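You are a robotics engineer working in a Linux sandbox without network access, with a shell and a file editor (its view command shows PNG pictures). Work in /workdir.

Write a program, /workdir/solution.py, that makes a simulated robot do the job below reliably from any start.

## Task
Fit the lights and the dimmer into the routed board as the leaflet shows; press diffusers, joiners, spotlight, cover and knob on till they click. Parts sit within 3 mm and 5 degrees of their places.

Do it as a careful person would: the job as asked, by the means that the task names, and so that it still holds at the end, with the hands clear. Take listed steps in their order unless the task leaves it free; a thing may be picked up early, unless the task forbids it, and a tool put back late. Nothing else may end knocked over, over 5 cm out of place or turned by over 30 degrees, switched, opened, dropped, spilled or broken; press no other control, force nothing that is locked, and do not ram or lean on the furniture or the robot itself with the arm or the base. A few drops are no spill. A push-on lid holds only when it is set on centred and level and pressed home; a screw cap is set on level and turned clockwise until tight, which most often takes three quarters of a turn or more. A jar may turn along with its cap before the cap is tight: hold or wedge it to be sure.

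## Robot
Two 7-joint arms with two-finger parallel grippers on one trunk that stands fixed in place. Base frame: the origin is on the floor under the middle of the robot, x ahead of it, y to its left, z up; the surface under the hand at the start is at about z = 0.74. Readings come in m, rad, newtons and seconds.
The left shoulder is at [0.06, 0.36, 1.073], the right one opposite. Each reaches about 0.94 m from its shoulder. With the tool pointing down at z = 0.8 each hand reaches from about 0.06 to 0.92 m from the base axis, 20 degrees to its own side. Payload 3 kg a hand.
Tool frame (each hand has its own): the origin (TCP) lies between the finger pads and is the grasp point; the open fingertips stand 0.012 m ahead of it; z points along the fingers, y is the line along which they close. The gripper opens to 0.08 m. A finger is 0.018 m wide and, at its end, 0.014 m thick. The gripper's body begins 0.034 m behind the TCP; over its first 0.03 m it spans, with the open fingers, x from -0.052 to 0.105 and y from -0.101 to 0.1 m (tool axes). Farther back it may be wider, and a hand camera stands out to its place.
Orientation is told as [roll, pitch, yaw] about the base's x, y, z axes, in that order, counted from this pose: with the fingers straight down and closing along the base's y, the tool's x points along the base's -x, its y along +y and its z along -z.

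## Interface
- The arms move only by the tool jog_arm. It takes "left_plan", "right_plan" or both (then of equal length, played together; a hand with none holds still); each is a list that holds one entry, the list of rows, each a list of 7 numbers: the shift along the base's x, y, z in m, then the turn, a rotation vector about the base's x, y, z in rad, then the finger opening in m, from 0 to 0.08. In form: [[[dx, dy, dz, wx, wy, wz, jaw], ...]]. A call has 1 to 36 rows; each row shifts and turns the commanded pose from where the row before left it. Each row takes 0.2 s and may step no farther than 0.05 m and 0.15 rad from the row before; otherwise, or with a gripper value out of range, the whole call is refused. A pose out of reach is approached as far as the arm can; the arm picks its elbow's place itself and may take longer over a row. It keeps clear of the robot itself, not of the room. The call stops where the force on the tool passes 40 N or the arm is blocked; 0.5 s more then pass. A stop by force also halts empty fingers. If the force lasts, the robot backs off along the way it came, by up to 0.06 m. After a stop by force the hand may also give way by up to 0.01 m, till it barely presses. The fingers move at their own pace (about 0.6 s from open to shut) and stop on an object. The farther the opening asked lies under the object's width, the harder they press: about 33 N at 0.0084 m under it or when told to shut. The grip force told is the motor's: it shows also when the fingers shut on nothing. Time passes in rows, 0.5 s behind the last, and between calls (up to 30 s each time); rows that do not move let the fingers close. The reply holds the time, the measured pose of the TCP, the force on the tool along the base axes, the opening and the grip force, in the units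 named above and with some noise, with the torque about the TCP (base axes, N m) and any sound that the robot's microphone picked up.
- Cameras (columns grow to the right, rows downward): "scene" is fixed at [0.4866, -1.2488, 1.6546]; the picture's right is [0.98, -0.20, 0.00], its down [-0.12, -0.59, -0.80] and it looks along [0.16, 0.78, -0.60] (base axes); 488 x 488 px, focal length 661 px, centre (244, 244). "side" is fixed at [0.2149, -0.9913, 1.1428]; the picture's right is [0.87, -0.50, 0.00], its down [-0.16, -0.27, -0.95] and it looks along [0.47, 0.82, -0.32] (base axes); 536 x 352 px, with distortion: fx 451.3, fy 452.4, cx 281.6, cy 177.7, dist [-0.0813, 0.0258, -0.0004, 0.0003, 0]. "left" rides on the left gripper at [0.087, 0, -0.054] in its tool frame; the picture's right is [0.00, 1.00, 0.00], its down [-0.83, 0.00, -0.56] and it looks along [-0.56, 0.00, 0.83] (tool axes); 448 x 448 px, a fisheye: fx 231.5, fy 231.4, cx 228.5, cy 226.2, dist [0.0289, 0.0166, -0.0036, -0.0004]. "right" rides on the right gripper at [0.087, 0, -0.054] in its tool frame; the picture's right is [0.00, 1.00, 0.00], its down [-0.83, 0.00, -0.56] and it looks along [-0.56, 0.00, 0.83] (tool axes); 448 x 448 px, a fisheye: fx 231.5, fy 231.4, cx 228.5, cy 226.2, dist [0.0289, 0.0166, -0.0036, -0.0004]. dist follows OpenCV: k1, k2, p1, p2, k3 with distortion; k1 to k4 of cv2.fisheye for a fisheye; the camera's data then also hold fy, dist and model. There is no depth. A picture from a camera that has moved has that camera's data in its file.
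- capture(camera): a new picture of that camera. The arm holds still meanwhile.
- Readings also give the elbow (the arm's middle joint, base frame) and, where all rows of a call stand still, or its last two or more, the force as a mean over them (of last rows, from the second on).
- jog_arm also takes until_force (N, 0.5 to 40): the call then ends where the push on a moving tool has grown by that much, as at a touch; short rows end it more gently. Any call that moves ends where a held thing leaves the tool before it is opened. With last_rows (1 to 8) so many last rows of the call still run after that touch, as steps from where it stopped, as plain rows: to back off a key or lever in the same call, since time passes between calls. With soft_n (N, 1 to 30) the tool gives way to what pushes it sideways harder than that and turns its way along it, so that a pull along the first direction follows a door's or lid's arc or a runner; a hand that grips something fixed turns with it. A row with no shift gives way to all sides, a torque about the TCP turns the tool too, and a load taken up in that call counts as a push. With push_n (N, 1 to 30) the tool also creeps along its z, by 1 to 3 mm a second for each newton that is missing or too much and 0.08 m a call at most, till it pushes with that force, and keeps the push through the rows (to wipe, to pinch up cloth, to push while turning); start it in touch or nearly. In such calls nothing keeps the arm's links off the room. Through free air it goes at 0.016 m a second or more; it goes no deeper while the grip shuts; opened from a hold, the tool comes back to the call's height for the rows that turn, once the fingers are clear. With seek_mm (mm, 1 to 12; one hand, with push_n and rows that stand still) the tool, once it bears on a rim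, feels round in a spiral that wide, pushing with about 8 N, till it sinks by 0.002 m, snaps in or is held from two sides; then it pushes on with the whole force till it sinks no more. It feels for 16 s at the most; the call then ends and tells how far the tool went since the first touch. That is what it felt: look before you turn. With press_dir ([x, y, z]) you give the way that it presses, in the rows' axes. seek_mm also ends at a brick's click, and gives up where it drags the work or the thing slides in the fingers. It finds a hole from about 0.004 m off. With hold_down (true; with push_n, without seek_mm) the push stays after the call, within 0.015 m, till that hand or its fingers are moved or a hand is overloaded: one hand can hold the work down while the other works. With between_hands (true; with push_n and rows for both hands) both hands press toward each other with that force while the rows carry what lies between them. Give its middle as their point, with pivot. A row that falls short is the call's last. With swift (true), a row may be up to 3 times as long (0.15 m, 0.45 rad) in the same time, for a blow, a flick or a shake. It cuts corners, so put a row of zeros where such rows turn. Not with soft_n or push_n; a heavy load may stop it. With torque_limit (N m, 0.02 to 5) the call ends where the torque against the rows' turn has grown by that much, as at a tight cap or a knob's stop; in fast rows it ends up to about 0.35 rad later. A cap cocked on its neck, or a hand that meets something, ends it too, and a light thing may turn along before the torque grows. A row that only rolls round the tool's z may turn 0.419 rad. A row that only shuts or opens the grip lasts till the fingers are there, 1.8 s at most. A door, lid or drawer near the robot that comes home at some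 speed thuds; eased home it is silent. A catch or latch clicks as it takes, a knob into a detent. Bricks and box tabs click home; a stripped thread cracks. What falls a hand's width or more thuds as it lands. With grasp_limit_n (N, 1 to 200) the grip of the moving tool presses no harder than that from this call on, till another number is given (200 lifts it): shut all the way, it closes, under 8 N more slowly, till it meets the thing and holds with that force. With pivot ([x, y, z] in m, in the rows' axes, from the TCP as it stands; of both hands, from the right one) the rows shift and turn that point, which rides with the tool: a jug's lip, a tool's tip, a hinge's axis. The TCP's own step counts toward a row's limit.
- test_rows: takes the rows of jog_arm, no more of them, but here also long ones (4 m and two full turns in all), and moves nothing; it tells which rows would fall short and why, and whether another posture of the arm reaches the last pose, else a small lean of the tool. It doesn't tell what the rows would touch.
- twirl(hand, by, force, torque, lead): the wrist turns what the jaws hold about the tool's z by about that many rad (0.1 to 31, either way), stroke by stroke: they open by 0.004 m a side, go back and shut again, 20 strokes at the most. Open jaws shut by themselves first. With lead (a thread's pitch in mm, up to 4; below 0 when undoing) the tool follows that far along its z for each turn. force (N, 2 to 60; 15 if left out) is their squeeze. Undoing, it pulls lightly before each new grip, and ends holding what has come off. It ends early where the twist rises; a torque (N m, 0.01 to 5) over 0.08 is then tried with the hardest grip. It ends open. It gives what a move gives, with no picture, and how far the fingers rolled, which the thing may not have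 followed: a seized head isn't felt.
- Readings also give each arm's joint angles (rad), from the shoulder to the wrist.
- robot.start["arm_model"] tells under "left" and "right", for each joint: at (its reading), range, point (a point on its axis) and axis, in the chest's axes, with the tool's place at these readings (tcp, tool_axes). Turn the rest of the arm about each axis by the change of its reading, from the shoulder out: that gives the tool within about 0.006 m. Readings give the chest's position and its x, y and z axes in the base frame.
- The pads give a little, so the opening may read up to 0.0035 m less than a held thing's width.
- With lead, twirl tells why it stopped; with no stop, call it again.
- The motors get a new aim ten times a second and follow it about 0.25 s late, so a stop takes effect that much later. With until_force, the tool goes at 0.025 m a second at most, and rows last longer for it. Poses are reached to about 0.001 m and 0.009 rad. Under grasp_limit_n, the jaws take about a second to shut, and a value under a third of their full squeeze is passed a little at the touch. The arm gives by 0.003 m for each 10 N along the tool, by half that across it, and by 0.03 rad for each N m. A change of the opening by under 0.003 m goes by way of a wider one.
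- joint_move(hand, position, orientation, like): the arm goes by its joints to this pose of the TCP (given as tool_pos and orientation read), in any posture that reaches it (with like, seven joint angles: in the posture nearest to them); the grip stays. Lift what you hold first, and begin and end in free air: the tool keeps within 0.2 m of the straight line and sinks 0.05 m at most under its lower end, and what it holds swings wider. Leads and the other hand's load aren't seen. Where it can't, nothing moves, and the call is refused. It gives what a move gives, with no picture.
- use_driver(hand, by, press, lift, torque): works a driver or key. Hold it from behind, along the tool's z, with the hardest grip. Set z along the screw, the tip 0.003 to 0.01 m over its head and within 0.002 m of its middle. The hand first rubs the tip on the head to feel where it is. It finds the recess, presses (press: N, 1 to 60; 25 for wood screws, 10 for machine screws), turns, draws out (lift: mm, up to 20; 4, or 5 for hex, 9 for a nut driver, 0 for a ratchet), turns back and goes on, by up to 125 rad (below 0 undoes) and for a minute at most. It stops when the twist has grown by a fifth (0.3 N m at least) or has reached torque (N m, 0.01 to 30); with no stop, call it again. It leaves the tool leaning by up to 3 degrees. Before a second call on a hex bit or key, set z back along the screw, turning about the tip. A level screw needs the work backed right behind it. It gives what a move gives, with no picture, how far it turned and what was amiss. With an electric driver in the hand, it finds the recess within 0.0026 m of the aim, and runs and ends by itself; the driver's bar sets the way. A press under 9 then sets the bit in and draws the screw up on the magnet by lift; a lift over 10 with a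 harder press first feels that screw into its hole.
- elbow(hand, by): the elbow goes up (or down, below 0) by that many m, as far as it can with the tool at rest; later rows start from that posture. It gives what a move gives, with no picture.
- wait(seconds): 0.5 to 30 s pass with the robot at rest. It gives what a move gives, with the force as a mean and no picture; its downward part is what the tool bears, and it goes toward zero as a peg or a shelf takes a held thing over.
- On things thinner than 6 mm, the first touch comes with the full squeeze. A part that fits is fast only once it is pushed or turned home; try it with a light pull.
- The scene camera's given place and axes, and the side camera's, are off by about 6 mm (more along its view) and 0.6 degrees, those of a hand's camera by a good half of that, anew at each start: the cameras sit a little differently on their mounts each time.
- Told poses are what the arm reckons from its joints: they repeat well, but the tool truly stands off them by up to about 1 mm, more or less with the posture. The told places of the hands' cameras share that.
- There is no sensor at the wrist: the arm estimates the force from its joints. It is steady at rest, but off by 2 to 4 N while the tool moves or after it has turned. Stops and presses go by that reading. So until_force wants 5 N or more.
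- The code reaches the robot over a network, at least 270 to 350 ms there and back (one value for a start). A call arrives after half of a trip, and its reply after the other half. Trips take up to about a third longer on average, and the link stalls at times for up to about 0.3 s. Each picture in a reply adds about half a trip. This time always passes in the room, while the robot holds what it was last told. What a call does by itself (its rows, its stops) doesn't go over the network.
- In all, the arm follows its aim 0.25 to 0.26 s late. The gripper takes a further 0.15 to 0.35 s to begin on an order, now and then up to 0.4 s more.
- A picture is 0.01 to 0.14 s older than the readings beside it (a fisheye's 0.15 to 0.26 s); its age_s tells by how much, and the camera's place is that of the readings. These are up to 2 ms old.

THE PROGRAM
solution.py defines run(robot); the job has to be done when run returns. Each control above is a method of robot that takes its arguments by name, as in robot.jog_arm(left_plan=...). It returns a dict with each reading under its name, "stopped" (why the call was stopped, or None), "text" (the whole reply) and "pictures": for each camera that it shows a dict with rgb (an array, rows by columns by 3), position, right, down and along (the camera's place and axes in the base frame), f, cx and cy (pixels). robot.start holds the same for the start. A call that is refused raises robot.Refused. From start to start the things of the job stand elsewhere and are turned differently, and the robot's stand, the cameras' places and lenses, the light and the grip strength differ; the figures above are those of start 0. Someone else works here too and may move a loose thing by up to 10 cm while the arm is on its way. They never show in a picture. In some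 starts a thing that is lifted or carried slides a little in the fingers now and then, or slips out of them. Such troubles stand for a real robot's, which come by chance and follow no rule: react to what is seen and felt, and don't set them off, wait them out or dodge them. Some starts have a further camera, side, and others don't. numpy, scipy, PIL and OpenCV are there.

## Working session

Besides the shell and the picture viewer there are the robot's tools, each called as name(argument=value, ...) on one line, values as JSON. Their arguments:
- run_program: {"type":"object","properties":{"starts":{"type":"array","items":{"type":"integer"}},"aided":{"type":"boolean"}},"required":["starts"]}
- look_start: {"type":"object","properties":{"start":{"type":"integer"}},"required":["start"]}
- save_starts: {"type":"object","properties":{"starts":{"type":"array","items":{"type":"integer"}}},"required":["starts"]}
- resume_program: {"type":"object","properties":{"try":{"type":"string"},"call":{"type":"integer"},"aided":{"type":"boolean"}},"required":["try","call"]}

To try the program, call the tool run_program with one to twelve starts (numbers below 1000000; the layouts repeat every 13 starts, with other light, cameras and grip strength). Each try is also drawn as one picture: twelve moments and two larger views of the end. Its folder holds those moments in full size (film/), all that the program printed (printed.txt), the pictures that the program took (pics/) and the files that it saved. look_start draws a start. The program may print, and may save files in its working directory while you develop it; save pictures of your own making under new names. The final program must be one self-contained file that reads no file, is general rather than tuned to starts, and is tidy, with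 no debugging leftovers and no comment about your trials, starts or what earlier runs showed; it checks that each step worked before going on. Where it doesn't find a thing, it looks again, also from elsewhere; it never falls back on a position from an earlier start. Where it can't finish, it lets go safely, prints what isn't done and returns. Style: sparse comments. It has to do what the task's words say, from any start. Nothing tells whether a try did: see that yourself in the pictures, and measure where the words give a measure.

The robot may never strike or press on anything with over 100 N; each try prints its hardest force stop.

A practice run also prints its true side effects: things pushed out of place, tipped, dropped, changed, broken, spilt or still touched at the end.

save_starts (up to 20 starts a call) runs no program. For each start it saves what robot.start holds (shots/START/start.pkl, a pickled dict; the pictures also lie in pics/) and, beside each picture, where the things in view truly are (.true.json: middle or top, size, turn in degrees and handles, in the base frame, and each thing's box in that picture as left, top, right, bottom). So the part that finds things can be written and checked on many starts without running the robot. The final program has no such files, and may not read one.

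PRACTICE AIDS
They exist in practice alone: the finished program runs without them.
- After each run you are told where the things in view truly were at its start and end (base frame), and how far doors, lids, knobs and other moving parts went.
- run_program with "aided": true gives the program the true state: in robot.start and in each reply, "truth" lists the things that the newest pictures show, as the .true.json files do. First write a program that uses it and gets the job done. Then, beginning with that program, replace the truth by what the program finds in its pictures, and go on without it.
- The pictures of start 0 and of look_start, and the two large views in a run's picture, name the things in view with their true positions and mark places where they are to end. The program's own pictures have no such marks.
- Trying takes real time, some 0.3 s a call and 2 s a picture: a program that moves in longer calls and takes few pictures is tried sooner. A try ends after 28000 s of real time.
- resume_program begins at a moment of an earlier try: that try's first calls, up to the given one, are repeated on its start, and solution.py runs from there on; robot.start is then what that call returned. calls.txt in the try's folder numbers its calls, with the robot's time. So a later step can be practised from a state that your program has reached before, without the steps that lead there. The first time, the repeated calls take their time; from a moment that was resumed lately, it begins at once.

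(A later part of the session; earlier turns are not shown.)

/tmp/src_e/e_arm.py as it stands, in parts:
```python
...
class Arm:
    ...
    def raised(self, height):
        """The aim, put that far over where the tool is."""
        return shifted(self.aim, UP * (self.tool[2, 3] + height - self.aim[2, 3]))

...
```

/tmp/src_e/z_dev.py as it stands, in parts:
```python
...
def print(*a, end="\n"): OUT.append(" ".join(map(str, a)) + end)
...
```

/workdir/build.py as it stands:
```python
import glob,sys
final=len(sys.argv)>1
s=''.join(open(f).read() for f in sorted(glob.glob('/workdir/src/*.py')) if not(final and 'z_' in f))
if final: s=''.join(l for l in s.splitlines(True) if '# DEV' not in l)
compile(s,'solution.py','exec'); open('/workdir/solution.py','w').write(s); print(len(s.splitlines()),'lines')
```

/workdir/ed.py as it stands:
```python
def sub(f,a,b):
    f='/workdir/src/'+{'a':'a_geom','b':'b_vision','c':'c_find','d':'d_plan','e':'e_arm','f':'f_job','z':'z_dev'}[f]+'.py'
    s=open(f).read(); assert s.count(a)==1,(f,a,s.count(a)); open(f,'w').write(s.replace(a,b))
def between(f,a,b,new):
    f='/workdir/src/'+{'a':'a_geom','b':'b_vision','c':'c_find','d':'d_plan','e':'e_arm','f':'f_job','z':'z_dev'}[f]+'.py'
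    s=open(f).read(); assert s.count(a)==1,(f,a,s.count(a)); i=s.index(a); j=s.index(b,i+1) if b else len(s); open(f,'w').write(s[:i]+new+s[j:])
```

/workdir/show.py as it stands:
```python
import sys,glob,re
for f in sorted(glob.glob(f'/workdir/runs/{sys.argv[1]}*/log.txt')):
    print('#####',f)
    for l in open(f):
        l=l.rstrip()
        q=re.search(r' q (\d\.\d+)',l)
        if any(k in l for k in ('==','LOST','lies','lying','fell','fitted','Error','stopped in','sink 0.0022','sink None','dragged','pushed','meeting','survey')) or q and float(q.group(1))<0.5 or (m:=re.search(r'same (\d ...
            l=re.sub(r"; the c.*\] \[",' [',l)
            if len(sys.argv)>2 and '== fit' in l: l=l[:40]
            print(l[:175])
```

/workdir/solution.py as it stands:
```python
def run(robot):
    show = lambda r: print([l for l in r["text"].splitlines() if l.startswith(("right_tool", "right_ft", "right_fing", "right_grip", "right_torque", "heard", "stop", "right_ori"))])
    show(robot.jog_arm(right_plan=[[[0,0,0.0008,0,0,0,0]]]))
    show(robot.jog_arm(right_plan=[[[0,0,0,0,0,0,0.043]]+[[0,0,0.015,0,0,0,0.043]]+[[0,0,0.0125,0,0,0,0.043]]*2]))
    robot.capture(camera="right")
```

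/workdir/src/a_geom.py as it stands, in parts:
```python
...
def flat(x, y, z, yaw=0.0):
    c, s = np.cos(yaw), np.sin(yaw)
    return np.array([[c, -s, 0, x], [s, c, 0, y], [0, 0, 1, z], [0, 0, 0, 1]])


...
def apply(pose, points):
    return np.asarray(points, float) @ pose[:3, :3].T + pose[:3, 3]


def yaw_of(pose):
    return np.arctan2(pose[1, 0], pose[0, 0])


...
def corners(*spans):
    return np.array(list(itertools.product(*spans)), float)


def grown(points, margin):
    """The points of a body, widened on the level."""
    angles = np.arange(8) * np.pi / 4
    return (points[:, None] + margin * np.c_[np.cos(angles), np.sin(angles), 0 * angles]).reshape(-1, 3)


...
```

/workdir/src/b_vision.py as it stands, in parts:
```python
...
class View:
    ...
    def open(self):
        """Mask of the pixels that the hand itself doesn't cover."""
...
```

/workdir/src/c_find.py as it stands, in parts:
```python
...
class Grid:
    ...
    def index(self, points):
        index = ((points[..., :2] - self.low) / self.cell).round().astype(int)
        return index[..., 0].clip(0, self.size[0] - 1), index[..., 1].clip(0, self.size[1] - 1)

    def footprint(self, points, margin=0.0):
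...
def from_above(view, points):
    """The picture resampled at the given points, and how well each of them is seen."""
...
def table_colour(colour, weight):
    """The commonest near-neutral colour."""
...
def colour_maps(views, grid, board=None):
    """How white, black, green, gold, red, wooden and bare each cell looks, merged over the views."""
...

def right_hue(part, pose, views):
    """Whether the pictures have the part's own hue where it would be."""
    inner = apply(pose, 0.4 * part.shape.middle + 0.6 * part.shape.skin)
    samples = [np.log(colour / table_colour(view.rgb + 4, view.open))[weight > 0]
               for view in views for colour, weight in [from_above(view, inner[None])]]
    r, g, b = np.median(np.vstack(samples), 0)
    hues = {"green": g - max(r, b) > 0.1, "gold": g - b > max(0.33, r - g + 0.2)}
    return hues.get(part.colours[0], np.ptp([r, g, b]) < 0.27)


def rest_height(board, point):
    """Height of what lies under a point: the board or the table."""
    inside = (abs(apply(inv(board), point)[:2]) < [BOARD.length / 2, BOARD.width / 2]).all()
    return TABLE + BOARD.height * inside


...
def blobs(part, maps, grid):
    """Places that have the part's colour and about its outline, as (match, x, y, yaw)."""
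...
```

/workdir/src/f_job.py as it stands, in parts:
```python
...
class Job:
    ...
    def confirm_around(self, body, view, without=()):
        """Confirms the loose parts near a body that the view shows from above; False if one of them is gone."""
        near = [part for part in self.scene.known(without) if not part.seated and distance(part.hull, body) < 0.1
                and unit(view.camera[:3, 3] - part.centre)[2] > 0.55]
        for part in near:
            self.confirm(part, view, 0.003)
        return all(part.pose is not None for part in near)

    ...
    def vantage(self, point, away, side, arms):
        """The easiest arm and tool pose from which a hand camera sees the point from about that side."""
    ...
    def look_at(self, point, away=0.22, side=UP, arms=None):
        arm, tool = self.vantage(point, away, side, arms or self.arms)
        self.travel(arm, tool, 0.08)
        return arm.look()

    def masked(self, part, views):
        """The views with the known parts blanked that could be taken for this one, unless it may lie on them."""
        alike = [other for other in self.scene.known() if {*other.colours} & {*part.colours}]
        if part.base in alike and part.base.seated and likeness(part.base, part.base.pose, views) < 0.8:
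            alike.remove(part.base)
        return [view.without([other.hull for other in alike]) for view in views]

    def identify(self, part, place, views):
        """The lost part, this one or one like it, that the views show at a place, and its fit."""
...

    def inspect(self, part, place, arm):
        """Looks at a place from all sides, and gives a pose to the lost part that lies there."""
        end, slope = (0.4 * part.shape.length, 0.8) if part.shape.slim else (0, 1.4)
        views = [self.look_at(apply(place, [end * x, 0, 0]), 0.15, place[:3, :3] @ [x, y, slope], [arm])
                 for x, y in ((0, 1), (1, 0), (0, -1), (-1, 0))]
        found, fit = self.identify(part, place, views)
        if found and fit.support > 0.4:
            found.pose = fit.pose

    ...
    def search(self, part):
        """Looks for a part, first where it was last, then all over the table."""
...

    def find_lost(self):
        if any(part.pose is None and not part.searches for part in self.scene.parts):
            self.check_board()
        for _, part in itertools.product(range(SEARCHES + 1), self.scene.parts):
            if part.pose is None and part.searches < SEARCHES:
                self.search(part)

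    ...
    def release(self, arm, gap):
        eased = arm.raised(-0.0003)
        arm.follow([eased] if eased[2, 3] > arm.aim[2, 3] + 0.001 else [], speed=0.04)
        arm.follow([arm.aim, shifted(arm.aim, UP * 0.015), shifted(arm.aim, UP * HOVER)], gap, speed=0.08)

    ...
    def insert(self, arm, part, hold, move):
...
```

```bash
cd /workdir; cat > /tmp/b.py <<'E'
import glob,re,numpy as np
T,F=[],[]
for f in sorted(glob.glob('/workdir/runs/02[0-4]*/log.txt'))+sorted(glob.glob('/workdir/runs/01[89]*/log.txt')):
    pend=[]
    for l in open(f):
        m=re.match(r'\s*([\d.]+)\s+blob (.*) \[(.*), (.*)\] sup (\S+) ev (\S+) (\w+)',l)
        if m: pend.append((float(m[1]),m[2],np.array([float(m[3]),float(m[4])]),float(m[5]),float(m[6]),m[7]=='True'))
        m=re.match(r'\s*([\d.]+)\s+v\d+ lying (.*) sup (\S+) ev (\S+) at \[(.*?), (.*?),.*truth d \[(.*)\]',l)
        if m and np.abs(np.array(m[7].split(),float)).max()<6:
            at=np.array([float(m[5]),float(m[6])])
            byview={}
            for b in pend: byview.setdefault(b[0],[]).append(b)
            for t,bs in byview.items():
                near=[b for b in bs if np.linalg.norm(b[2]-at)<0.035]
                if near:
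                    b=max(near,key=lambda b:b[3]*b[4]*b[5]); T.append((f[14:25],b[1],b[3],b[4],b[5]))
                F+=[(f[14:25],b[1],b[3],b[4]) for b in bs if np.linalg.norm(b[2]-at)>0.06 and b[5]]
            pend=[]
for t in sorted(T,key=lambda t:t[2]*t[3])[:45]: print('T',t)
print(len(T),len(F))
for t in sorted(F,key=lambda t:-t[2]*t[3])[:45]: print('F',t)
E
python /tmp/b.py
```

```text
T ('021_start48', 'joiner', 0.58, 12.0, True)
T ('021_start55', 'dimmer cover', 0.56, 13.0, True)
T ('021_start53', 'joiner', 0.74, 12.0, True)
T ('020_start44', 'joiner', 0.66, 16.0, True)
T ('024_start60', 'joiner', 0.67, 16.0, True)
T ('024_start60', 'joiner', 0.7, 18.0, True)
T ('020_start47', 'joiner', 0.73, 20.0, True)
T ('021_start49', 'dimmer module', 0.61, 25.0, True)
T ('021_start48', 'dimmer knob', 0.81, 19.0, True)
T ('021_start55', 'dimmer cover', 0.66, 24.0, True)
T ('019_start45', 'long diffuser', 0.57, 28.0, True)
T ('020_start42', 'dimmer cover', 0.68, 26.0, True)
T ('019_start40', 'dimmer cover', 0.68, 27.0, True)
T ('021_start55', 'long light bar', 0.76, 25.0, True)
T ('021_start53', 'dimmer cover', 0.72, 29.0, True)
T ('021_start55', 'long light bar', 0.65, 35.0, True)
T ('020_start46', 'joiner', 0.79, 29.0, True)
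T ('021_start48', 'joiner', 0.79, 29.0, True)
T ('024_start60', 'joiner', 0.79, 31.0, True)
T ('019_start43', 'short diffuser', 0.75, 34.0, True)
T ('020_start39', 'short light bar', 0.78, 33.0, True)
T ('021_start55', 'joiner', 0.81, 32.0, True)
T ('020_start44', 'medium diffuser', 0.94, 29.0, True)
T ('021_start53', 'spotlight', 0.89, 31.0, True)
T ('020_start39', 'short light bar', 0.8, 35.0, True)
T ('020_start39', 'short light bar', 0.81, 35.0, True)
T ('021_start55', 'long light bar', 0.7, 41.0, True)
T ('021_start50', 'joiner', 0.84, 35.0, True)
T ('018_start40', 'dimmer module', 0.66, 45.0, True)
T ('019_start40', 'joiner', 0.82, 37.0, True)
T ('021_start55', 'long light bar', 0.71, 43.0, True)
T ('024_start60', 'joiner', 0.85, 36.0, True)
T ('019_start45', 'joiner', 0.83, 37.0, True)
T ('021_start54', 'short light bar', 0.79, 40.0, True)
T ('021_start54', 'short diffuser', 0.93, 34.0, True)
T ('020_start39', 'short light bar', 0.84, 38.0, True)
T ('019_start43', 'short diffuser', 0.83, 40.0, True)
T ('021_start52', 'short diffuser', 0.92, 39.0, True)
T ('021_start49', 'dimmer module', 0.77, 47.0, True)
T ('021_start48', 'dimmer module', 0.82, 46.0, True)
T ('021_start49', 'medium light bar', 0.82, 46.0, True)
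T ('021_start49', 'medium diffuser', 0.72, 54.0, True)
T ('020_start42', 'medium light bar', 0.83, 47.0, True)
T ('019_start40', 'medium diffuser', 0.79, 50.0, True)
T ('020_start46', 'long diffuser', 0.89, 45.0, True)
62 136
F ('021_start55', 'long light bar', 0.75, 47.0)
F ('021_start53', 'long light bar', 0.76, 46.0)
F ('021_start55', 'long light bar', 0.75, 45.0)
F ('021_start55', 'long light bar', 0.72, 44.0)
F ('019_start43', 'long light bar', 0.77, 38.0)
F ('021_start55', 'long light bar', 0.71, 37.0)
F ('021_start55', 'dimmer cover', 0.74, 35.0)
F ('021_start55', 'dimmer cover', 0.67, 37.0)
F ('021_start55', 'long light bar', 0.66, 37.0)
F ('021_start53', 'long light bar', 0.73, 29.0)
F ('019_start43', 'long diffuser', 0.59, 35.0)
F ('021_start55', 'long light bar', 0.95, 20.0)
F ('019_start45', 'long light bar', 0.6, 30.0)
F ('021_start53', 'spotlight', 0.76, 23.0)
F ('024_start60', 'medium light bar', 0.64, 26.0)
F ('021_start54', 'short light bar', 0.69, 24.0)
F ('021_start53', 'spotlight', 0.74, 22.0)
F ('021_start53', 'spotlight', 0.73, 22.0)
F ('021_start54', 'long diffuser', 0.54, 29.0)
F ('020_start47', 'medium light bar', 0.59, 20.0)
F ('021_start55', 'long light bar', 0.6, 19.0)
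F ('019_start45', 'long light bar', 0.67, 17.0)
F ('019_start45', 'joiner', 0.66, 17.0)
F ('019_start43', 'long diffuser', 0.5, 22.0)
F ('024_start60', 'joiner', 0.76, 14.0)
F ('019_start45', 'joiner', 0.64, 16.0)
F ('021_start54', 'short diffuser', 0.51, 18.0)
F ('021_start55', 'dimmer cover', 0.51, 18.0)
F ('021_start55', 'dimmer cover', 0.61, 15.0)
F ('019_start43', 'short diffuser', 0.51, 17.0)
F ('021_start54', 'long diffuser', 0.54, 15.0)
F ('021_start53', 'long light bar', 0.57, 14.0)
F ('024_start60', 'medium light bar', 0.59, 13.0)
F ('021_start55', 'long light bar', 0.56, 13.0)
F ('024_start60', 'joiner', 0.6, 12.0)
F ('019_start43', 'long diffuser', 0.48, 15.0)
F ('024_start60', 'joiner', 0.59, 12.0)
F ('020_start47', 'medium light bar', 0.62, 11.0)
F ('021_start55', 'long light bar', 0.48, 14.0)
F ('021_start55', 'long light bar', 0.53, 12.0)
F ('024_start60', 'joiner', 0.57, 11.0)
F ('021_start55', 'long light bar', 0.55, 11.0)
F ('021_start55', 'long light bar', 0.53, 11.0)
F ('020_start42', 'medium light bar', 0.58, 10.0)
F ('020_start46', 'joiner', 0.57, 10.0)
```

```bash
cd /workdir; awk '$1>228 && $1<272 || $1>324 && $1<360' runs/024_start60/log.txt | cut -c1-190
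```

```text
 230.2   v29 board board q 0.95 seen 0.36 at [0.6718, -0.0519, 0.7402] yaw 86.6 truth d [-0.2  0.1  0.2] tilt 0/0
 230.2   seat medium light bar q 0.71 [-0.4  0.1 -0.  -0.   0.  -0.3] truth d [0.6 0.8 0. ] tilt 0/0
 230.2 == fit short light bar L c2.3 lean 10 (0.670 0.403 h14)>(0.646 -0.176 h-3) strain 0.03 0.37
 237.2   v30 confirm short light bar q 0.84 seen 1.00 at [0.6696, 0.4026, 0.7397] yaw 13.8 truth d [-0.4  0.6 -0.3] tilt 0/0
 242.0   v31 gripped short light bar q 0.72 seen 0.66 at [0.6695, 0.4024, 0.7399] yaw 13.5 truth d [-0.4  0.4 -0.1] tilt 0/0
 249.6   v32 hand same 0.69 [-0.1 -0.  -0.1  0.   0.1  0. ] slid 0.70 [-0.4 -0.  -0.4  0.   0.3  0.1] truth d [-0.3  0.2  0.2] tilt 0/0
 249.6   v32 board board q 0.87 seen 0.29 at [0.672, -0.0524, 0.7405] yaw 86.6 truth d [-0.  -0.4  0.5] tilt 0/0
 251.4     over off [ 0.  -0.8 17.8  0.2  0.2  0.2] Fz 0.0 [-0.4 -0.2  0.4] gap 0.0175
 252.7     over off [-0.3  0.1 14.9 -0.3 -0.3 -0.4] Fz 0.0 [0.7 0.3 0.6] gap 0.0175
 253.9     over off [ 0.   0.6 11.8  0.2  0.2  0.2] Fz 0.0 [-1.1  0.1 -0.2] gap 0.0175
 255.5     sink 0.0012 off [-0.2 -0.6  1.9  0.1 -0.5 -0.3] Fz 2.9 [-2.7  1.   2.7] gap 0.0175
 260.2     sink 0.0022 off [-0.1  0.3 -0.2  0.1 -0.2 -0.1] Fz -1.3 [-0.5 -0.8 -1.5] gap 0.0175
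 267.6     sink 0.0012 off [ 0.9  0.   3.4 -0.2 -0.3 -0.1] Fz 4.2 [0.2 2.4 4.9] gap 0.0000
 271.1   v33 board board q 0.91 seen 0.40 at [0.6723, -0.0528, 0.7401] yaw 86.6 truth d [0.3 0.2 0.1] tilt 0/0
 271.1   seat short light bar q 0.71 [ 0.1  0.3 -0.1 -0.   0.   0. ] truth d [ 0.7  0.2 -0. ] tilt 0/0
 271.1 == fit long diffuser L c2.3 lean 10 (0.761 0.218 h-174)>(0.603 -0.049 h87) strain 0.00 0.00
 325.6 == fit short diffuser L c2.4 lean 10 (0.631 0.345 h-6)>(0.647 -0.176 h-3) strain 0.18 0.36
 332.5   v40 confirm short diffuser q 0.75 seen 1.00 at [0.63, 0.3442, 0.7399] yaw 173.1 truth d [-0.   0.2  0. ] tilt 0/0
 337.3   v41 gripped short diffuser q 0.74 seen 0.54 at [0.63, 0.3441, 0.74] yaw 173.5 truth d [-0.  -0.   0.1] tilt 0/1
 344.3   v42 hand same 0.66 [ 0.5 -0.  -0.3  0.   0.1 -0. ] slid 0.72 [-0.  -0.   0.1  0.   1.8 -0. ] truth d [ 0.1 -0.3  0.9] tilt 0/0
 344.3   v42 board board q 0.88 seen 0.26 at [0.6724, -0.0526, 0.7399] yaw 86.6 truth d [ 0.3  0.5 -0.1] tilt 0/0
 346.1     over off [-0.3  0.1 13.6  0.3  0.4  0.2] Fz 0.0 [-0.6  1.5  0.4] gap 0.0171
 347.3     over off [ 0.7  0.2  9.6 -0.3 -0.  -0.3] Fz 0.0 [-0.4 -1.   0.2] gap 0.0171
 348.6     over off [-0.5  0.3  7.4  0.3 -0.   0.2] Fz 0.0 [-0.2 -0.6  0.5] gap 0.0171
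 350.4     sink 0.0012 off [ 0.2 -0.7  1.1 -0.2 -0.   0.2] Fz 2.2 [-0.2  0.4  2.7] gap 0.0171
 355.1    [left]  ['heard: snap'] [0.646, -0.176, 0.786] F [-1.5  0.7  3.7]
 355.1     sink 0.0022 off [-0.1 -0.2  0.8 -0.2  0.1  0.1] Fz 3.2 [-1.5  0.7  3.7] gap 0.0171
 357.6 == fit joiner R c2.9 lean 20 (0.665 -0.422 h-165)>(0.592 -0.176 h-138) strain 0.00 0.00
```

```bash
cd /workdir; cat > /tmp/c.py <<'E'
import glob,re,numpy as np
S=[];W=[]
for f in sorted(glob.glob('/workdir/runs/02[0-4]*/log.txt'))+sorted(glob.glob('/workdir/runs/01[89]*/log.txt')):
    seq=[]
    for l in open(f):
        m=re.search(r'(over|sink 0.0012) off \[(.*?)\] Fz.*gap (\S+)',l)
        if '==' in l: seq=[]
        if m:
            seq.append(np.array(m[2].split(),float))
            if m[1]!='over':
                if len(seq)==4: S.append(seq)
                seq=[]
S=np.array(S); print(S.shape); np.set_printoptions(precision=2,suppress=True)
for ax in (0,1,3,4,5):
    print(ax,'std',S[:,:,ax].std(0),'slopes',[round(np.polyfit(S[:,k,ax],S[:,k+1,ax],1)[0],2) for k in range(3)])
print('blocked',(S[:,3,2]>1).mean())
lat=np.hypot(S[:,2,0],S[:,2,1]); print(np.percentile(lat,[50,90,99]), (S[lat>0.5,3,2]>1).mean(),(S[lat<0.5,3,2]>1).mean())
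E
python /tmp/c.py
```

```text
(241, 4, 6)
0 std [0.38 0.39 0.35 0.34] slopes [np.float64(-0.4), np.float64(-0.39), np.float64(-0.35)]
1 std [0.37 0.39 0.38 0.32] slopes [np.float64(-0.45), np.float64(-0.45), np.float64(-0.29)]
3 std [0.17 0.2  0.2  0.18] slopes [np.float64(-0.39), np.float64(-0.39), np.float64(-0.38)]
4 std [0.19 0.2  0.21 0.21] slopes [np.float64(-0.42), np.float64(-0.34), np.float64(-0.44)]
5 std [0.18 0.19 0.18 0.16] slopes [np.float64(-0.39), np.float64(-0.2), np.float64(-0.22)]
blocked 0.0912863070539419
[0.45 0.81 1.12] 0.08163265306122448 0.09302325581395349
```

```bash
cd /workdir; cat ed.py; cat > /tmp/e1.py <<'E'
import sys; sys.path.insert(0,'/workdir')
from ed import *
between('c','def right_hue','def rest_height','''def right_hue(part, pose, views):
    """Whether the pictures have the part's own hue where it would be."""
    inner = apply(pose, 0.4 * part.shape.middle + 0.6 * part.shape.skin)
    samples = np.vstack([np.log(colour / table_colour(view.rgb + 4, view.open))[weight > 0]
                         for view in views for colour, weight in [from_above(view, inner[None])]])
    if not len(samples):
        return False
    r, g, b = np.median(samples - samples[:, 1:2], 0)
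    hues = {"green": g - max(r, b) > 0.1, "gold": g - b > max(0.33, r - g + 0.2)}
    return hues.get(part.colours[0], np.ptp([r, g, b]) < 0.27)


''')
between('f','    def inspect(','    def find_lost','''    def inspect(self, part, place):
        """Looks at a place from all sides, and gives a pose to the lost part that lies there."""
        end, slope = (0.4 * part.shape.length, 0.8) if part.shape.slim else (0, 1.4)
        arm = self.vantage(place[:3, 3], 0.15, UP, self.arms)[0]
        views = [self.look_at(apply(place, [end * x, 0, 0]), 0.15, place[:3, :3] @ [x, y, slope], [arm])
                 for x, y in ((0, 1), (1, 0), (0, -1), (-1, 0))]
        found, fit = self.identify(part, place, views)
        if found and fit.support > 0.4:
            found.pose = fit.pose

    def leads(self, part, view, untried):
        """The places in a view where the lost part may lie, as (promise, place)."""
        board = self.scene.board
        maps = colour_maps(self.masked(part, [view]), OVERVIEW, board)
        maps["open"] *= untried * (maps["seen"] > 0.1)
        for _, x, y, yaw in blobs(part, maps, OVERVIEW):
            found, fit = self.identify(part, flat(x, y, rest_height(board, (x, y, 0)) + 0.01, yaw), [view])
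            if found:
                place = flat(*apply(fit.pose, found.shape.middle), yaw_of(fit.pose) if part.shape.slim else yaw)
                expected = part.last is not None and norm(part.last[:2] - place[:2, 3]) < 0.03
                yield fit.evidence * fit.support * (1 + 2 * expected), place

    def follow_up(self, part, leads, untried, least, count):
        """Inspects the best leads that are still untried; True once the part is found."""
        places = (place for promise, place in sorted(leads, key=lambda lead: -lead[0])
                  if promise > least and untried[OVERVIEW.index(place[:3, 3])])
        for place in itertools.islice(places, count):
            self.inspect(part, place)
            if part.pose is not None:
                return True
            untried[OVERVIEW.footprint(apply(place, part.shape.hull))] = 0
        return False

    def search(self, part):
        """Looks for a part, first where it was last, then all over the table; aslant, since flat tops glare."""
        scene, leads = self.scene, []
        untried = self.open * scene.table[MAP.index(OVERVIEW.points())]
        points = corners((0.64, 0.82), scene.board[1, 3] + np.array([-0.42, -0.26, 0, 0.22, 0.36]), (TABLE,))
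        last = points[8 if part.shape.slim else 1] if part.last is None else part.last
        for point in [last, *sorted(points + RANDOM.normal(0, 0.015, points.shape), key=lambda point: norm(point - last))]:
            view = self.look_at(np.r_[point[:2], TABLE], side=RANDOM.normal([-0.35, 0, 1], 0.2 * part.searches))
            self.confirm_around(grown(point[None], 0.03), view)
            leads += self.leads(part, view, untried)
            if self.follow_up(part, leads, untried, 11, 2):
                return
        self.follow_up(part, leads, untried, 0, 4)
        part.searches += 1

''')
sub('f','arm.raised(-0.0003)','arm.raised(0.0005)')
E
python /tmp/e1.py; python build.py; grep -n "searches" src/*.py
```

```text
def sub(f,a,b):
    f='/workdir/src/'+{'a':'a_geom','b':'b_vision','c':'c_find','d':'d_plan','e':'e_arm','f':'f_job','z':'z_dev'}[f]+'.py'
    s=open(f).read(); assert s.count(a)==1,(f,a,s.count(a)); open(f,'w').write(s.replace(a,b))
def between(f,a,b,new):
    f='/workdir/src/'+{'a':'a_geom','b':'b_vision','c':'c_find','d':'d_plan','e':'e_arm','f':'f_job','z':'z_dev'}[f]+'.py'
    s=open(f).read(); assert s.count(a)==1,(f,a,s.count(a)); i=s.index(a); j=s.index(b,i+1) if b else len(s); open(f,'w').write(s[:i]+new+s[j:])
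2193 lines
src/c_find.py:187:    searches: int = 0
src/c_find.py:203:        self.last, self.pose, self.seated, self.searches = self.centre, None, False, 0
src/d_plan.py:369:                  if part.pose is None and part.last is not None and part.searches < SEARCHES and part not in without]
src/f_job.py:191:            view = self.look_at(np.r_[point[:2], TABLE], side=RANDOM.normal([-0.35, 0, 1], 0.2 * part.searches))
src/f_job.py:197:        part.searches += 1
src/f_job.py:200:        if any(part.pose is None and not part.searches for part in self.scene.parts):
src/f_job.py:203:            if part.pose is None and part.searches < SEARCHES:
```

```bash
cd /workdir; echo 'SAB.update(left=3, chance=0.25)' > src/z_exp.py; python build.py
```

```text
2194 lines
```

run_program(starts=[60,64,65,66], aided=true)

```text
start 60: the program ran to its end; ended at 2183 s after 765 calls; force stops 8, the hardest at 58 N; side effects: none; picture: runs/032_start60/film.png
truly, at the start (base frame, m): routed board middle [0.756, -0.052, 0.752], turned 86.0 degrees; long light bar middle [0.788, 0.158, 0.748], turned 2.0 degrees; medium light bar middle [0.928, 0.304, 0.748], turned 93.0 degrees; short light bar middle [0.67, 0.402, 0.748], turned -166.0 degrees; dimmer module middle [0.765, -0.273, 0.759], turned 99.0 degrees; long diffuser middle [0.76, 0.217, 0.748], turned 6.0 degrees; medium diffuser middle [0.731, 0.337, 0.748], turned -175.0 degrees; short diffuser middle [0.63, 0.344, 0.748], turned 173.0 degrees; round joiner middle [0.67, -0.421, 0.751], turned -88.0 degrees; round joiner middle [0.912, -0.464, 0.751], turned 1.0 degrees; round joiner middle [0.738, -0.421, 0.751], turned 150.0 degrees; round spotlight middle [0.812, -0.344, 0.751],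 turned 3.0 degrees; dimmer cover middle [0.812, -0.422, 0.747], turned -91.0 degrees; dimmer knob middle [0.594, -0.3, 0.749], turned -129.0 degrees
truly, at the end (base frame, m): routed board middle [0.753, -0.054, 0.752], turned 86.0 degrees; long light bar middle [0.683, -0.049, 0.762], turned 86.0 degrees; medium light bar middle [0.761, 0.071, 0.762], turned -4.0 degrees; short light bar middle [0.726, -0.178, 0.762], turned 176.0 degrees; dimmer module middle [0.8, -0.182, 0.773], turned 176.0 degrees; long diffuser middle [0.683, -0.049, 0.773], turned -94.0 degrees; medium diffuser middle [0.761, 0.071, 0.773], turned 176.0 degrees; short diffuser middle [0.726, -0.178, 0.773], turned 176.0 degrees; round joiner middle [0.675, -0.174, 0.765], turned -61.0 degrees; round joiner middle [0.831, 0.066, 0.765], turned 56.0 degrees; round joiner middle [0.692, 0.076, 0.765], turned -170.0 degrees; round spotlight middle [0.783, -0.056, 0.765], turned 29.0 degrees; dimmer cover middle [0.8, -0.182, 0.772], turned -94.0 degrees; dimmer knob middle [0.8, -0.182, 0.789], turned -118.0 degrees; black plug middle [0.658, -0.645, 0.747], turned 90.0 degrees; yellow plug middle [0.704, -0.655, 0.747], turned 90.0 degrees
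truly, parts that move: chair seat turns from 0 (shut) to 110 (open) degrees: -0 at the start, -0 to -0 on the way, -0 at the end
0.   0.  -0.1] [-0.529, 1.192, 0.407, 0.972, -0.503, 0.705, -2.978]
fell short right [-0.6  0.5 11.6  0.   0.   0. ] [-0.464, 1.162, 0.284, 0.991, -0.347, 0.677, -3.039]
fell short right [ 2.5 -3.1 39.5 -2.1 -2.3 -0.1] [-0.267, 1.14, -0.368, 1.061, 1.283, 0.862, 1.403]
fell short right [ 2.3 -1.6 39.7 -1.8 -1.8  0.1] [-0.394, 1.105, -0.133, 1.073, 1.052, 0.775, 1.454]
1652.7 LOST short light bar at [0.655, 0.072, 0.809] sabotage
1652.7    lies [([0.66, 0.165, 0.748], 0)]
1701.3 LOST short light bar at [0.656, 0.071, 0.808] sabotage
1701.3    lies [([0.659, 0.115, 0.772], 0)]
1811.3 LOST short diffuser at [0.637, 0.091, 0.809] real
1811.3    lies [([0.635, 0.197, 0.748], 0)]
all parts fitted

start 64: the program ran to its end; ended at 953 s after 396 calls; force stops 0; side effects: none; picture: runs/032_start64/film.png
truly, at the start (base frame, m): routed board middle [0.793, 0.068, 0.752], turned -94.0 degrees; long light bar middle [0.772, 0.285, 0.748], turned 4.0 degrees; medium light bar middle [0.862, 0.39, 0.748], turned -175.0 degrees; short light bar middle [0.632, 0.27, 0.748], turned 101.0 degrees; dimmer module middle [0.784, -0.277, 0.759], turned -2.0 degrees; long diffuser middle [0.683, 0.342, 0.748], turned -5.0 degrees; medium diffuser middle [0.724, 0.419, 0.748], turned -33.0 degrees; short diffuser middle [0.633, 0.448, 0.748], turned 72.0 degrees; round joiner middle [0.763, -0.354, 0.751], turned -128.0 degrees; round joiner middle [0.621, -0.429, 0.751], turned -49.0 degrees; round joiner middle [0.75, -0.192, 0.751], turned -109.0 degrees; round spotlight middle [0.595, -0.308, 0.751], turned 2.0 degrees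; dimmer cover middle [0.6, -0.147, 0.747], turned 68.0 degrees; dimmer knob middle [0.629, -0.241, 0.749], turned 175.0 degrees; black plug middle [0.658, -0.545, 0.747], turned 90.0 degrees; red plug middle [0.75, -0.525, 0.747], turned 90.0 degrees
truly, at the end (base frame, m): routed board middle [0.788, 0.068, 0.752], turned -93.0 degrees; long light bar middle [0.857, 0.064, 0.762], turned -93.0 degrees; medium light bar middle [0.78, -0.057, 0.762], turned 177.0 degrees; short light bar middle [0.813, 0.191, 0.762], turned -3.0 degrees; dimmer module middle [0.739, 0.196, 0.773], turned -3.0 degrees; long diffuser middle [0.857, 0.064, 0.773], turned -93.0 degrees; medium diffuser middle [0.78, -0.057, 0.773], turned -3.0 degrees; short diffuser middle [0.813, 0.191, 0.773], turned -3.0 degrees; round joiner middle [0.711, -0.053, 0.765], turned -101.0 degrees; round joiner middle [0.85, -0.061, 0.765], turned -22.0 degrees; round joiner middle [0.865, 0.188, 0.765], turned -55.0 degrees; round spotlight middle [0.758, 0.069, 0.766], turned 29.0 degrees; dimmer cover middle [0.739, 0.196, 0.772], turned 87.0 degrees; dimmer knob middle [0.739, 0.196, 0.789], turned -157.0 degrees; black plug middle [0.658, -0.545, 0.747], turned 90.0 degrees; yellow plug middle [0.704, -0.555, 0.747], turned 90.0 degrees
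 259.5 LOST short light bar at [0.742, 0.36, 0.802] sabotage
 259.5    lies [([0.771, 0.454, 0.748], 180)]
 320.6 LOST short light bar at [0.66, 0.159, 0.953] sabotage
 320.6    lies [([0.692, 0.083, 0.772], 180)]
 648.8 LOST joiner at [0.713, 0.012, 0.815] sabotage
 648.8    lies [([0.763, -0.354, 0.751], 0), ([0.621, -0.429, 0.751], 0), ([0.703, -0.027, 0.775], 0)]
all parts fitted

start 65: the program ran to its end; ended at 792 s after 336 calls; force stops 0; side effects: none; picture: runs/032_start65/film.png
truly, at the start (base frame, m): routed board middle [0.783, -0.09, 0.752], turned 85.0 degrees; long light bar middle [0.759, 0.118, 0.748], turned -1.0 degrees; medium light bar middle [0.736, 0.27, 0.748], turned 32.0 degrees; short light bar middle [0.615, 0.293, 0.748], turned 25.0 degrees; dimmer module middle [0.636, -0.409, 0.759], turned 39.0 degrees; long diffuser middle [0.72, 0.189, 0.748], turned -8.0 degrees; medium diffuser middle [0.904, 0.3, 0.748], turned 32.0 degrees; short diffuser middle [0.606, 0.046, 0.748], turned -173.0 degrees; round joiner middle [0.693, -0.521, 0.751], turned -66.0 degrees; round joiner middle [0.867, -0.308, 0.751], turned -28.0 degrees; round joiner middle [0.815, -0.413, 0.751], turned 2.0 degrees; round spotlight middle [0.726, -0.35, 0.751], turned 83.0 degrees; dimmer cover middle [0.853, -0.484, 0.747], turned -50.0 degrees; dimmer knob middle [0.723, -0.608, 0.749], turned -108.0 degrees
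truly, at the end (base frame, m): routed board middle [0.779, -0.091, 0.752], turned 84.0 degrees; long light bar middle [0.709, -0.085, 0.762], turned 84.0 degrees; medium light bar middle [0.792, 0.033, 0.762], turned -6.0 degrees; short light bar middle [0.749, -0.213, 0.762], turned -6.0 degrees; dimmer module middle [0.822, -0.22, 0.773], turned 84.0 degrees; long diffuser middle [0.709, -0.085, 0.773], turned -96.0 degrees; medium diffuser middle [0.792, 0.033, 0.773], turned -6.0 degrees; short diffuser middle [0.749, -0.213, 0.773], turned 174.0 degrees; round joiner middle [0.697, -0.209, 0.765], turned -41.0 degrees; round joiner middle [0.861, 0.026, 0.765], turned -4.0 degrees; round joiner middle [0.722, 0.04, 0.765], turned 41.0 degrees; round spotlight middle [0.809, -0.094, 0.765], turned 107.0 degrees; dimmer cover middle [0.822, -0.22, 0.772], turned -5.0 degrees; dimmer knob middle [0.822, -0.22, 0.789], turned -84.0 degrees; black plug middle [0.658, -0.695, 0.747], turned 90.0 degrees; yellow plug middle [0.704, -0.705, 0.747], turned 90.0 degrees
  94.9 LOST short diffuser at [0.616, -0.145, 0.803] sabotage
  94.9    lies [([0.614, -0.103, 0.748], 0)]
 343.4 LOST medium diffuser at [0.697, 0.033, 0.803] sabotage
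 343.4    lies [([0.725, 0.068, 0.772], 0)]
 410.4 LOST medium diffuser at [0.698, 0.034, 0.803] sabotage
 410.4    lies [([0.709, 0.051, 0.772], 0)]
all parts fitted

start 66: the program ran to its end; ended at 801 s after 341 calls; force stops 0; side effects: none; picture: runs/032_start66/film.png
truly, at the start (base frame, m): routed board middle [0.748, -0.036, 0.752], turned -88.0 degrees; long light bar middle [0.676, 0.18, 0.748], turned -2.0 degrees; medium light bar middle [0.909, 0.346, 0.748], turned 42.0 degrees; short light bar middle [0.619, 0.297, 0.748], turned 20.0 degrees; dimmer module middle [0.582, -0.22, 0.759], turned 96.0 degrees; long diffuser middle [0.769, 0.22, 0.748], turned 1.0 degrees; medium diffuser middle [0.745, 0.292, 0.748], turned -36.0 degrees; short diffuser middle [0.677, 0.383, 0.748], turned 163.0 degrees; round joiner middle [0.621, -0.314, 0.751], turned -60.0 degrees; round joiner middle [0.762, -0.284, 0.751], turned 42.0 degrees; round joiner middle [0.768, -0.475, 0.751], turned 56.0 degrees; round spotlight middle [0.616, -0.524, 0.751], turned 45.0 degrees; dimmer cover middle [0.929, -0.284, 0.747], turned -28.0 degrees; dimmer knob middle [0.634, -0.401, 0.749], turned -150.0 degrees
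truly, at the end (base frame, m): routed board middle [0.744, -0.036, 0.752], turned -88.0 degrees; long light bar middle [0.814, -0.034, 0.762], turned -88.0 degrees; medium light bar middle [0.748, -0.162, 0.762], turned 1.0 degrees; short light bar middle [0.758, 0.089, 0.762], turned 2.0 degrees; dimmer module middle [0.684, 0.087, 0.773], turned 92.0 degrees; long diffuser middle [0.814, -0.034, 0.773], turned -88.0 degrees; medium diffuser middle [0.748, -0.162, 0.773], turned -179.0 degrees; short diffuser middle [0.758, 0.089, 0.773], turned -178.0 degrees; round joiner middle [0.818, -0.159, 0.765], turned -43.0 degrees; round joiner middle [0.678, -0.163, 0.765], turned 60.0 degrees; round joiner middle [0.811, 0.09, 0.765], turned 118.0 degrees; round spotlight middle [0.714, -0.037, 0.765], turned 91.0 degrees; dimmer cover middle [0.684, 0.087, 0.772], turned 2.0 degrees; dimmer knob middle [0.684, 0.087, 0.789], turned -103.0 degrees; black plug middle [0.658, -0.645, 0.747], turned 90.0 degrees; yellow plug middle [0.704, -0.655, 0.747], turned 90.0 degrees
 139.6 LOST long light bar at [0.698, 0.062, 0.802] sabotage
 139.6    lies [([0.69, 0.113, 0.772], 0)]
 205.4 LOST long light bar at [0.717, -0.037, 0.797] sabotage
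 205.4    lies [([0.717, -0.033, 0.772], 0)]
 337.8 LOST short light bar at [0.646, 0.161, 0.802] sabotage
 337.8    lies [([0.623, 0.259, 0.748], 0)]
all parts fitted
```

```bash
cd /workdir; python show.py 032_start60 s | cut -c1-200 | head -90
```

```text
##### /workdir/runs/032_start60/log.txt
  63.1 survey []
  63.1 == pull board R c0.0 lean 10 (0.662 -0.046 h-94)>(0.577 -0.046 h-94) strain 0.00 0.00
  94.1 == fit long light bar L c2.4 lean
 134.5 == drag medium light bar L c7.1 lean 40 (0.932 0.305 h11)>(0.820 0.380 h11) strain 0.79 0.80
 142.0   v19 confirm long diffuser q 0.00 seen 0.00 at [0.7605, 0.2176, 0.74] yaw 6.1 truth d [0.5 0.6 0.1] tilt 0/0
 155.9     dragged off [ 0.5 -0.2 -2.2 -0.2 -0.5  0.2] Fz 6.7 [ 2.1 -1.5  7.2] gap 0.0000
 171.3   v21 confirm short light bar q 0.25 seen 0.35 at [0.6696, 0.4035, 0.7398] yaw 13.9 truth d [-0.4  1.5 -0.2] tilt 0/0
 196.7   v22 lying medium light bar sup 0.74 ev 163 at [0.816, 0.379, 0.748] levels [0.74] truth d [ 0.6  0.3 -0.3] tilt 0/0
 196.7 == fit medium light bar L c2.3 le
 202.6   v26 confirm long diffuser q 0.00 seen 0.00 at [0.7605, 0.2176, 0.74] yaw 6.1 truth d [0.5 0.6 0.1] tilt 0/0
 212.2 LOST medium light bar at [0.769, 0.274, 0.803] sabotage
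 212.2    lies [([0.79, 0.313, 0.748], 0)]
 252.2   v31 lying medium light bar sup 0.69 ev 151 at [0.79, 0.313, 0.748] levels [0.74, 0.756, 0.754] truth d [ 0.3  0.2 -0.4] tilt 0/0
 252.2 == fit medium light bar L c2.2 le
 261.5   v35 confirm short light bar q 0.25 seen 0.75 at [0.6693, 0.4039, 0.7399] yaw 13.8 truth d [-0.7  1.9 -0.1] tilt 0/0
 271.5 LOST medium light bar at [0.68, 0.071, 0.797] real
 271.5    lies [([0.681, 0.072, 0.767], 6)]
 273.0    [left] stopped in row 1 (left hand): the held thing left the tool [0.68, 0.072, 0.797] F [-1.4  0.5  2.5]
fell short left [  0.1   0.3 -40.    0.   -0.    0.1] [0.38, 0.979, 0.037, 1.223, 0.093, 1.269, 0.311]
 308.7   v40 lying medium light bar sup 0.71 ev 156 at [0.681, 0.073, 0.766] levels [0.754, 0.764, 0.754] truth d [ 0.   0.8 -0.6] tilt 6/6
 370.9   v48 lying short light bar sup 0.43 ev 21 at [0.583, 0.09, 0.762] levels [0.764, 0.74] truth d [ -87.4 -312.2   13.8] tilt 0/130
 405.0   v53 lying short light bar sup 0.43 ev 20 at [0.778, 0.076, 0.762] levels [0.764, 0.74, 0.754] truth d [ 108.  -325.8   13.9] tilt 0/149
 433.9   v57 lying short light bar sup 0.39 ev 12 at [0.772, -0.043, 0.77] levels [0.764, 0.74] truth d [ 101.9 -445.3   22.2] tilt 0/111
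 487.5   v63 lying short light bar sup 0.47 ev 26 at [0.739, -0.218, 0.756] levels [0.764, 0.754, 0.74] truth d [  68.5 -620.1    7.7] tilt 0/178
 541.2   v70 lying short light bar sup 0.37 ev 4 at [0.881, -0.629, 0.882] levels [0.74, 0.87] truth d [  211.2 -1031.2   133.8] tilt 0/158
 576.0   v75 lying short light bar sup 0.35 ev -1 at [0.718, -0.104, 0.772] levels [0.764] truth d [  48.  -506.    24.3] tilt 0/180
 602.0   v79 lying short light bar sup 0.38 ev 10 at [0.682, -0.19, 0.771] levels [0.764, 0.754] truth d [  11.6 -592.4   22.5] tilt 0/109
 625.2   v83 lying short light bar sup 0.22 ev -26 at [0.919, -0.614, 0.747] levels [0.74, 0.87] truth d [  248.8 -1016.3    -0.7] tilt 0/169
 649.9   v87 lying short light bar sup 0.38 ev 7 at [0.741, -0.15, 0.778] levels [0.764, 0.754] truth d [  71.3 -551.9   29.6] tilt 0/146
 699.8   v95 lying short light bar sup 0.32 ev -7 at [0.609, 0.1, 0.773] levels [0.764, 0.74] truth d [ -61.4 -302.4   25. ] tilt 0/172
 737.0   v101 lying short light bar sup 0.43 ev 22 at [0.721, -0.124, 0.77] levels [0.764, 0.754] truth d [  51.3 -526.5   21.8] tilt 0/112
 761.2   v105 lying short light bar sup 0.54 ev 51 at [0.716, -0.125, 0.765] levels [0.764, 0.754] truth d [  46.  -526.9   17.2] tilt 0/133
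 790.4   v110 lying short light bar sup 0.45 ev 24 at [0.767, -0.164, 0.755] levels [0.764, 0.74] truth d [  97.3 -565.5    6.7] tilt 0/86
 790.4 == push medium light bar L c0.0 lean 10 (0.680 0.072 h176)>- strain 0.00 0.00
 808.0     sink 0.0022 off [-1.6  0.9  7.4  0.1  0.5 -0.2] Fz 11.7 [ 0.2 -0.3 12.5] gap 0.0000
 812.6     sink None off [-0.4  0.3  2.8 -0.1  0.2 -0.1] Fz 6.8 [-1.7  1.   7.6] gap 0.0000
 859.4   v119 lying short light bar sup 0.47 ev 29 at [0.766, -0.197, 0.755] levels [0.764, 0.74] truth d [  95.7 -598.7    6.8] tilt 0/86
 859.4 == fit long diffuser L c2.3 lean 
 895.2 == fit medium diffuser L c2.1 lea
 936.3   v130 confirm spotlight q 0.38 seen 0.83 at [0.8073, -0.3481, 0.7399] yaw 0.0 truth d [-4.7 -4.1 -0.1] tilt 0/0
1016.2   v138 lying short light bar sup 0.17 ev -28 at [0.579, 0.363, 0.748] levels [0.74] truth d [-91.3 -38.9   0. ] tilt 0/180
1063.4   v145 lying short light bar sup 0.29 ev -8 at [0.634, 0.368, 0.746] levels [0.74, 0.756, 0.754] truth d [-35.6 -34.3  -2.4] tilt 0/177
1096.2   v149 lying short light bar sup 0.30 ev -11 at [0.856, -0.542, 0.745] levels [0.74, 0.87] truth d [ 186.2 -944.    -3.5] tilt 0/168
1126.3   v153 lying short light bar sup 0.26 ev -15 at [0.638, 0.371, 0.743] levels [0.74, 0.756, 0.754] truth d [-31.9 -31.3  -4.5] tilt 0/79
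1156.1   v157 lying short light bar sup 0.25 ev -23 at [0.607, 0.394, 0.748] levels [0.74] truth d [-63.5  -8.2  -0.3] tilt 0/180
1166.1   v161 confirm spotlight q 0.45 seen 1.00 at [0.8109, -0.3438, 0.7398] yaw -0.0 truth d [-1.1  0.2 -0.2] tilt 0/0
1212.1   v165 lying short light bar sup 0.37 ev 4 at [0.755, -0.172, 0.764] levels [0.764, 0.74] truth d [  85.5 -573.8   15.7] tilt 0/138
1241.6   v169 lying short light bar sup 0.50 ev 45 at [0.646, -0.178, 0.769] levels [0.764, 0.754, 0.754] truth d [ -24.  -579.6   20.9] tilt 0/115
1313.4   v179 lying short light bar sup 0.20 ev -33 at [0.579, 0.386, 0.748] levels [0.74] truth d [-90.7 -15.5   0. ] tilt 0/180
1341.1   v184 lying short light bar sup 0.28 ev -18 at [0.626, 0.394, 0.748] levels [0.74] truth d [-43.7  -8.   -0.2] tilt 0/180
1367.2   v188 lying short light bar sup 0.37 ev 6 at [0.579, 0.085, 0.773] levels [0.764, 0.74, 0.754] truth d [ -90.6 -317.    25. ] tilt 0/88
1383.6    [right] stopped in row 30 (right hand): the force on the tool passed its limit at 40 N (the readin ['stopped in row 30 (right hand): the force on the tool passed its
fell short right [ 0.5  2.  54.8  0.4 -0.2  0.3] [-0.098, 1.15, -0.401, 0.983, 0.653, 0.78, -0.621]
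1400.4    [right] stopped in row 30 (right hand): the force on the tool passed its limit at 40 N (the readin ['stopped in row 30 (right hand): the force on the tool passed its
fell short right [ 1.6 -2.3 54.4  0.   0.  -0.2] [-0.291, 1.119, -0.058, 0.979, 0.236, 0.723, -0.457]
1411.7    [right] stopped in row 3 (right hand): the force on the tool passed its limit at 40 N (the reading ['stopped in row 3 (right hand): the force on the tool passed its 
fell short right [-1.   1.2 34.2  0.2  0.1 -0. ] [-0.047, 1.009, -0.129, 1.267, -0.843, 0.607, -1.543]
1427.1    [right] stopped in row 28 (right hand): the force on the tool passed its limit at 40 N (the readin ['stopped in row 28 (right hand): the force on the tool passed its
fell short right [ 0.8  1.1 34.8 -0.   0.3  0. ] [-0.026, 1.016, -0.157, 1.258, -0.81, 0.606, -1.56]
1433.5    [right] stopped in row 18 (right hand): the force on the tool passed its limit at 40 N (the readin ['stopped in row 18 (right hand): the force on the tool passed its
fell short right [ 0.2  0.9 11.7  0.   0.  -0.1] [-0.529, 1.192, 0.407, 0.972, -0.503, 0.705, -2.978]
1451.2    [right] stopped in row 31 (right hand): the force on the tool passed its limit at 40 N (the readin ['stopped in row 31 (right hand): the force on the tool passed its
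fell short right [-0.6  0.5 11.6  0.   0.   0. ] [-0.464, 1.162, 0.284, 0.991, -0.347, 0.677, -3.039]
1466.2    [right] stopped in row 20 (right hand): the force on the tool passed its limit at 58 N (the readin ['stopped in row 20 (right hand): the force on the tool passed its
fell short right [ 2.5 -3.1 39.5 -2.1 -2.3 -0.1] [-0.267, 1.14, -0.368, 1.061, 1.283, 0.862, 1.403]
1483.5    [right] stopped in row 32 (right hand): the force on the tool passed its limit at 44 N (the readin ['stopped in row 32 (right hand): the force on the tool passed its
fell short right [ 2.3 -1.6 39.7 -1.8 -1.8  0.1] [-0.394, 1.105, -0.133, 1.073, 1.052, 0.775, 1.454]
1484.9   v192 lying short light bar sup 0.29 ev -7 at [0.883, -0.622, 0.88] levels [0.74, 0.87] truth d [  212.7 -1024.2   132.4] tilt 0/161
1513.9   v196 lying short light bar sup 0.32 ev -6 at [0.686, -0.215, 0.772] levels [0.74, 0.764] truth d [  16.5 -617.1   23.6] tilt 0/153
1542.0   v200 lying short light bar sup 0.18 ev -37 at [0.564, 0.323, 0.748] levels [0.74] truth d [-105.7  -79.4   -0. ] tilt 0/180
1635.1   v214 lying short light bar sup 0.70 ev 122 at [0.67, 0.403, 0.748] levels [0.74] truth d [-0.2  1.1 -0.2] tilt 0/0
1635.1 == fit short light bar L c2.3 lea
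1652.7 LOST short light bar at [0.655, 0.072, 0.809] sabotage
1652.7    lies [([0.66, 0.165, 0.748], 0)]
1687.1   v223 lying short light bar sup 0.70 ev 127 at [0.66, 0.166, 0.748] levels [0.74] truth d [ 0.2  0.9 -0.5] tilt 0/0
1687.1 == fit short light bar L c2.3 lea
1701.3 LOST short light bar at [0.656, 0.071, 0.808] sabotage
1701.3    lies [([0.659, 0.115, 0.772], 0)]
1740.4   v232 lying short light bar sup 0.76 ev 140 at [0.659, 0.115, 0.771] levels [0.764, 0.74] truth d [-0.3 -0.1 -0.5] tilt 0/0
1740.4 == fit short light bar R c2.1 lea
1766.1   v238 hand same 0.62 [ 0.   0.  -0.1  0.  -0.   0. ] slid 0.68 [-0.   0.1 -1.2 -0.  -1.1  0. ] truth d [-0.5 -0.4 -0.5] tilt 0/0
1776.7     sink 0.0022 off [-0.2 -0.4  0.8 -0.   0.3 -0.3] Fz -0.3 [ 0.4 -0.3 -0.1] gap 0.0175
1787.9 == fit short diffuser L c2.4 lean
1811.3    [left] stopped in row 15 (left hand): the held thing left the tool [0.637, 0.091, 0.809] F [-0.5 -1.  -0.3]
1811.3 LOST short diffuser at [0.637, 0.091, 0.809] real
1811.3    lies [([0.635, 0.197, 0.748], 0)]
1846.6   v245 lying short diffuser sup 0.82 ev 143 at [0.636, 0.198, 0.747] levels [0.74] truth d [0.6 1.  0.1] tilt 0/0
1846.6 == fit short diffuser L c2.3 lean
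1874.5 == fit joiner R c2.9 lean 20 (0.6
```

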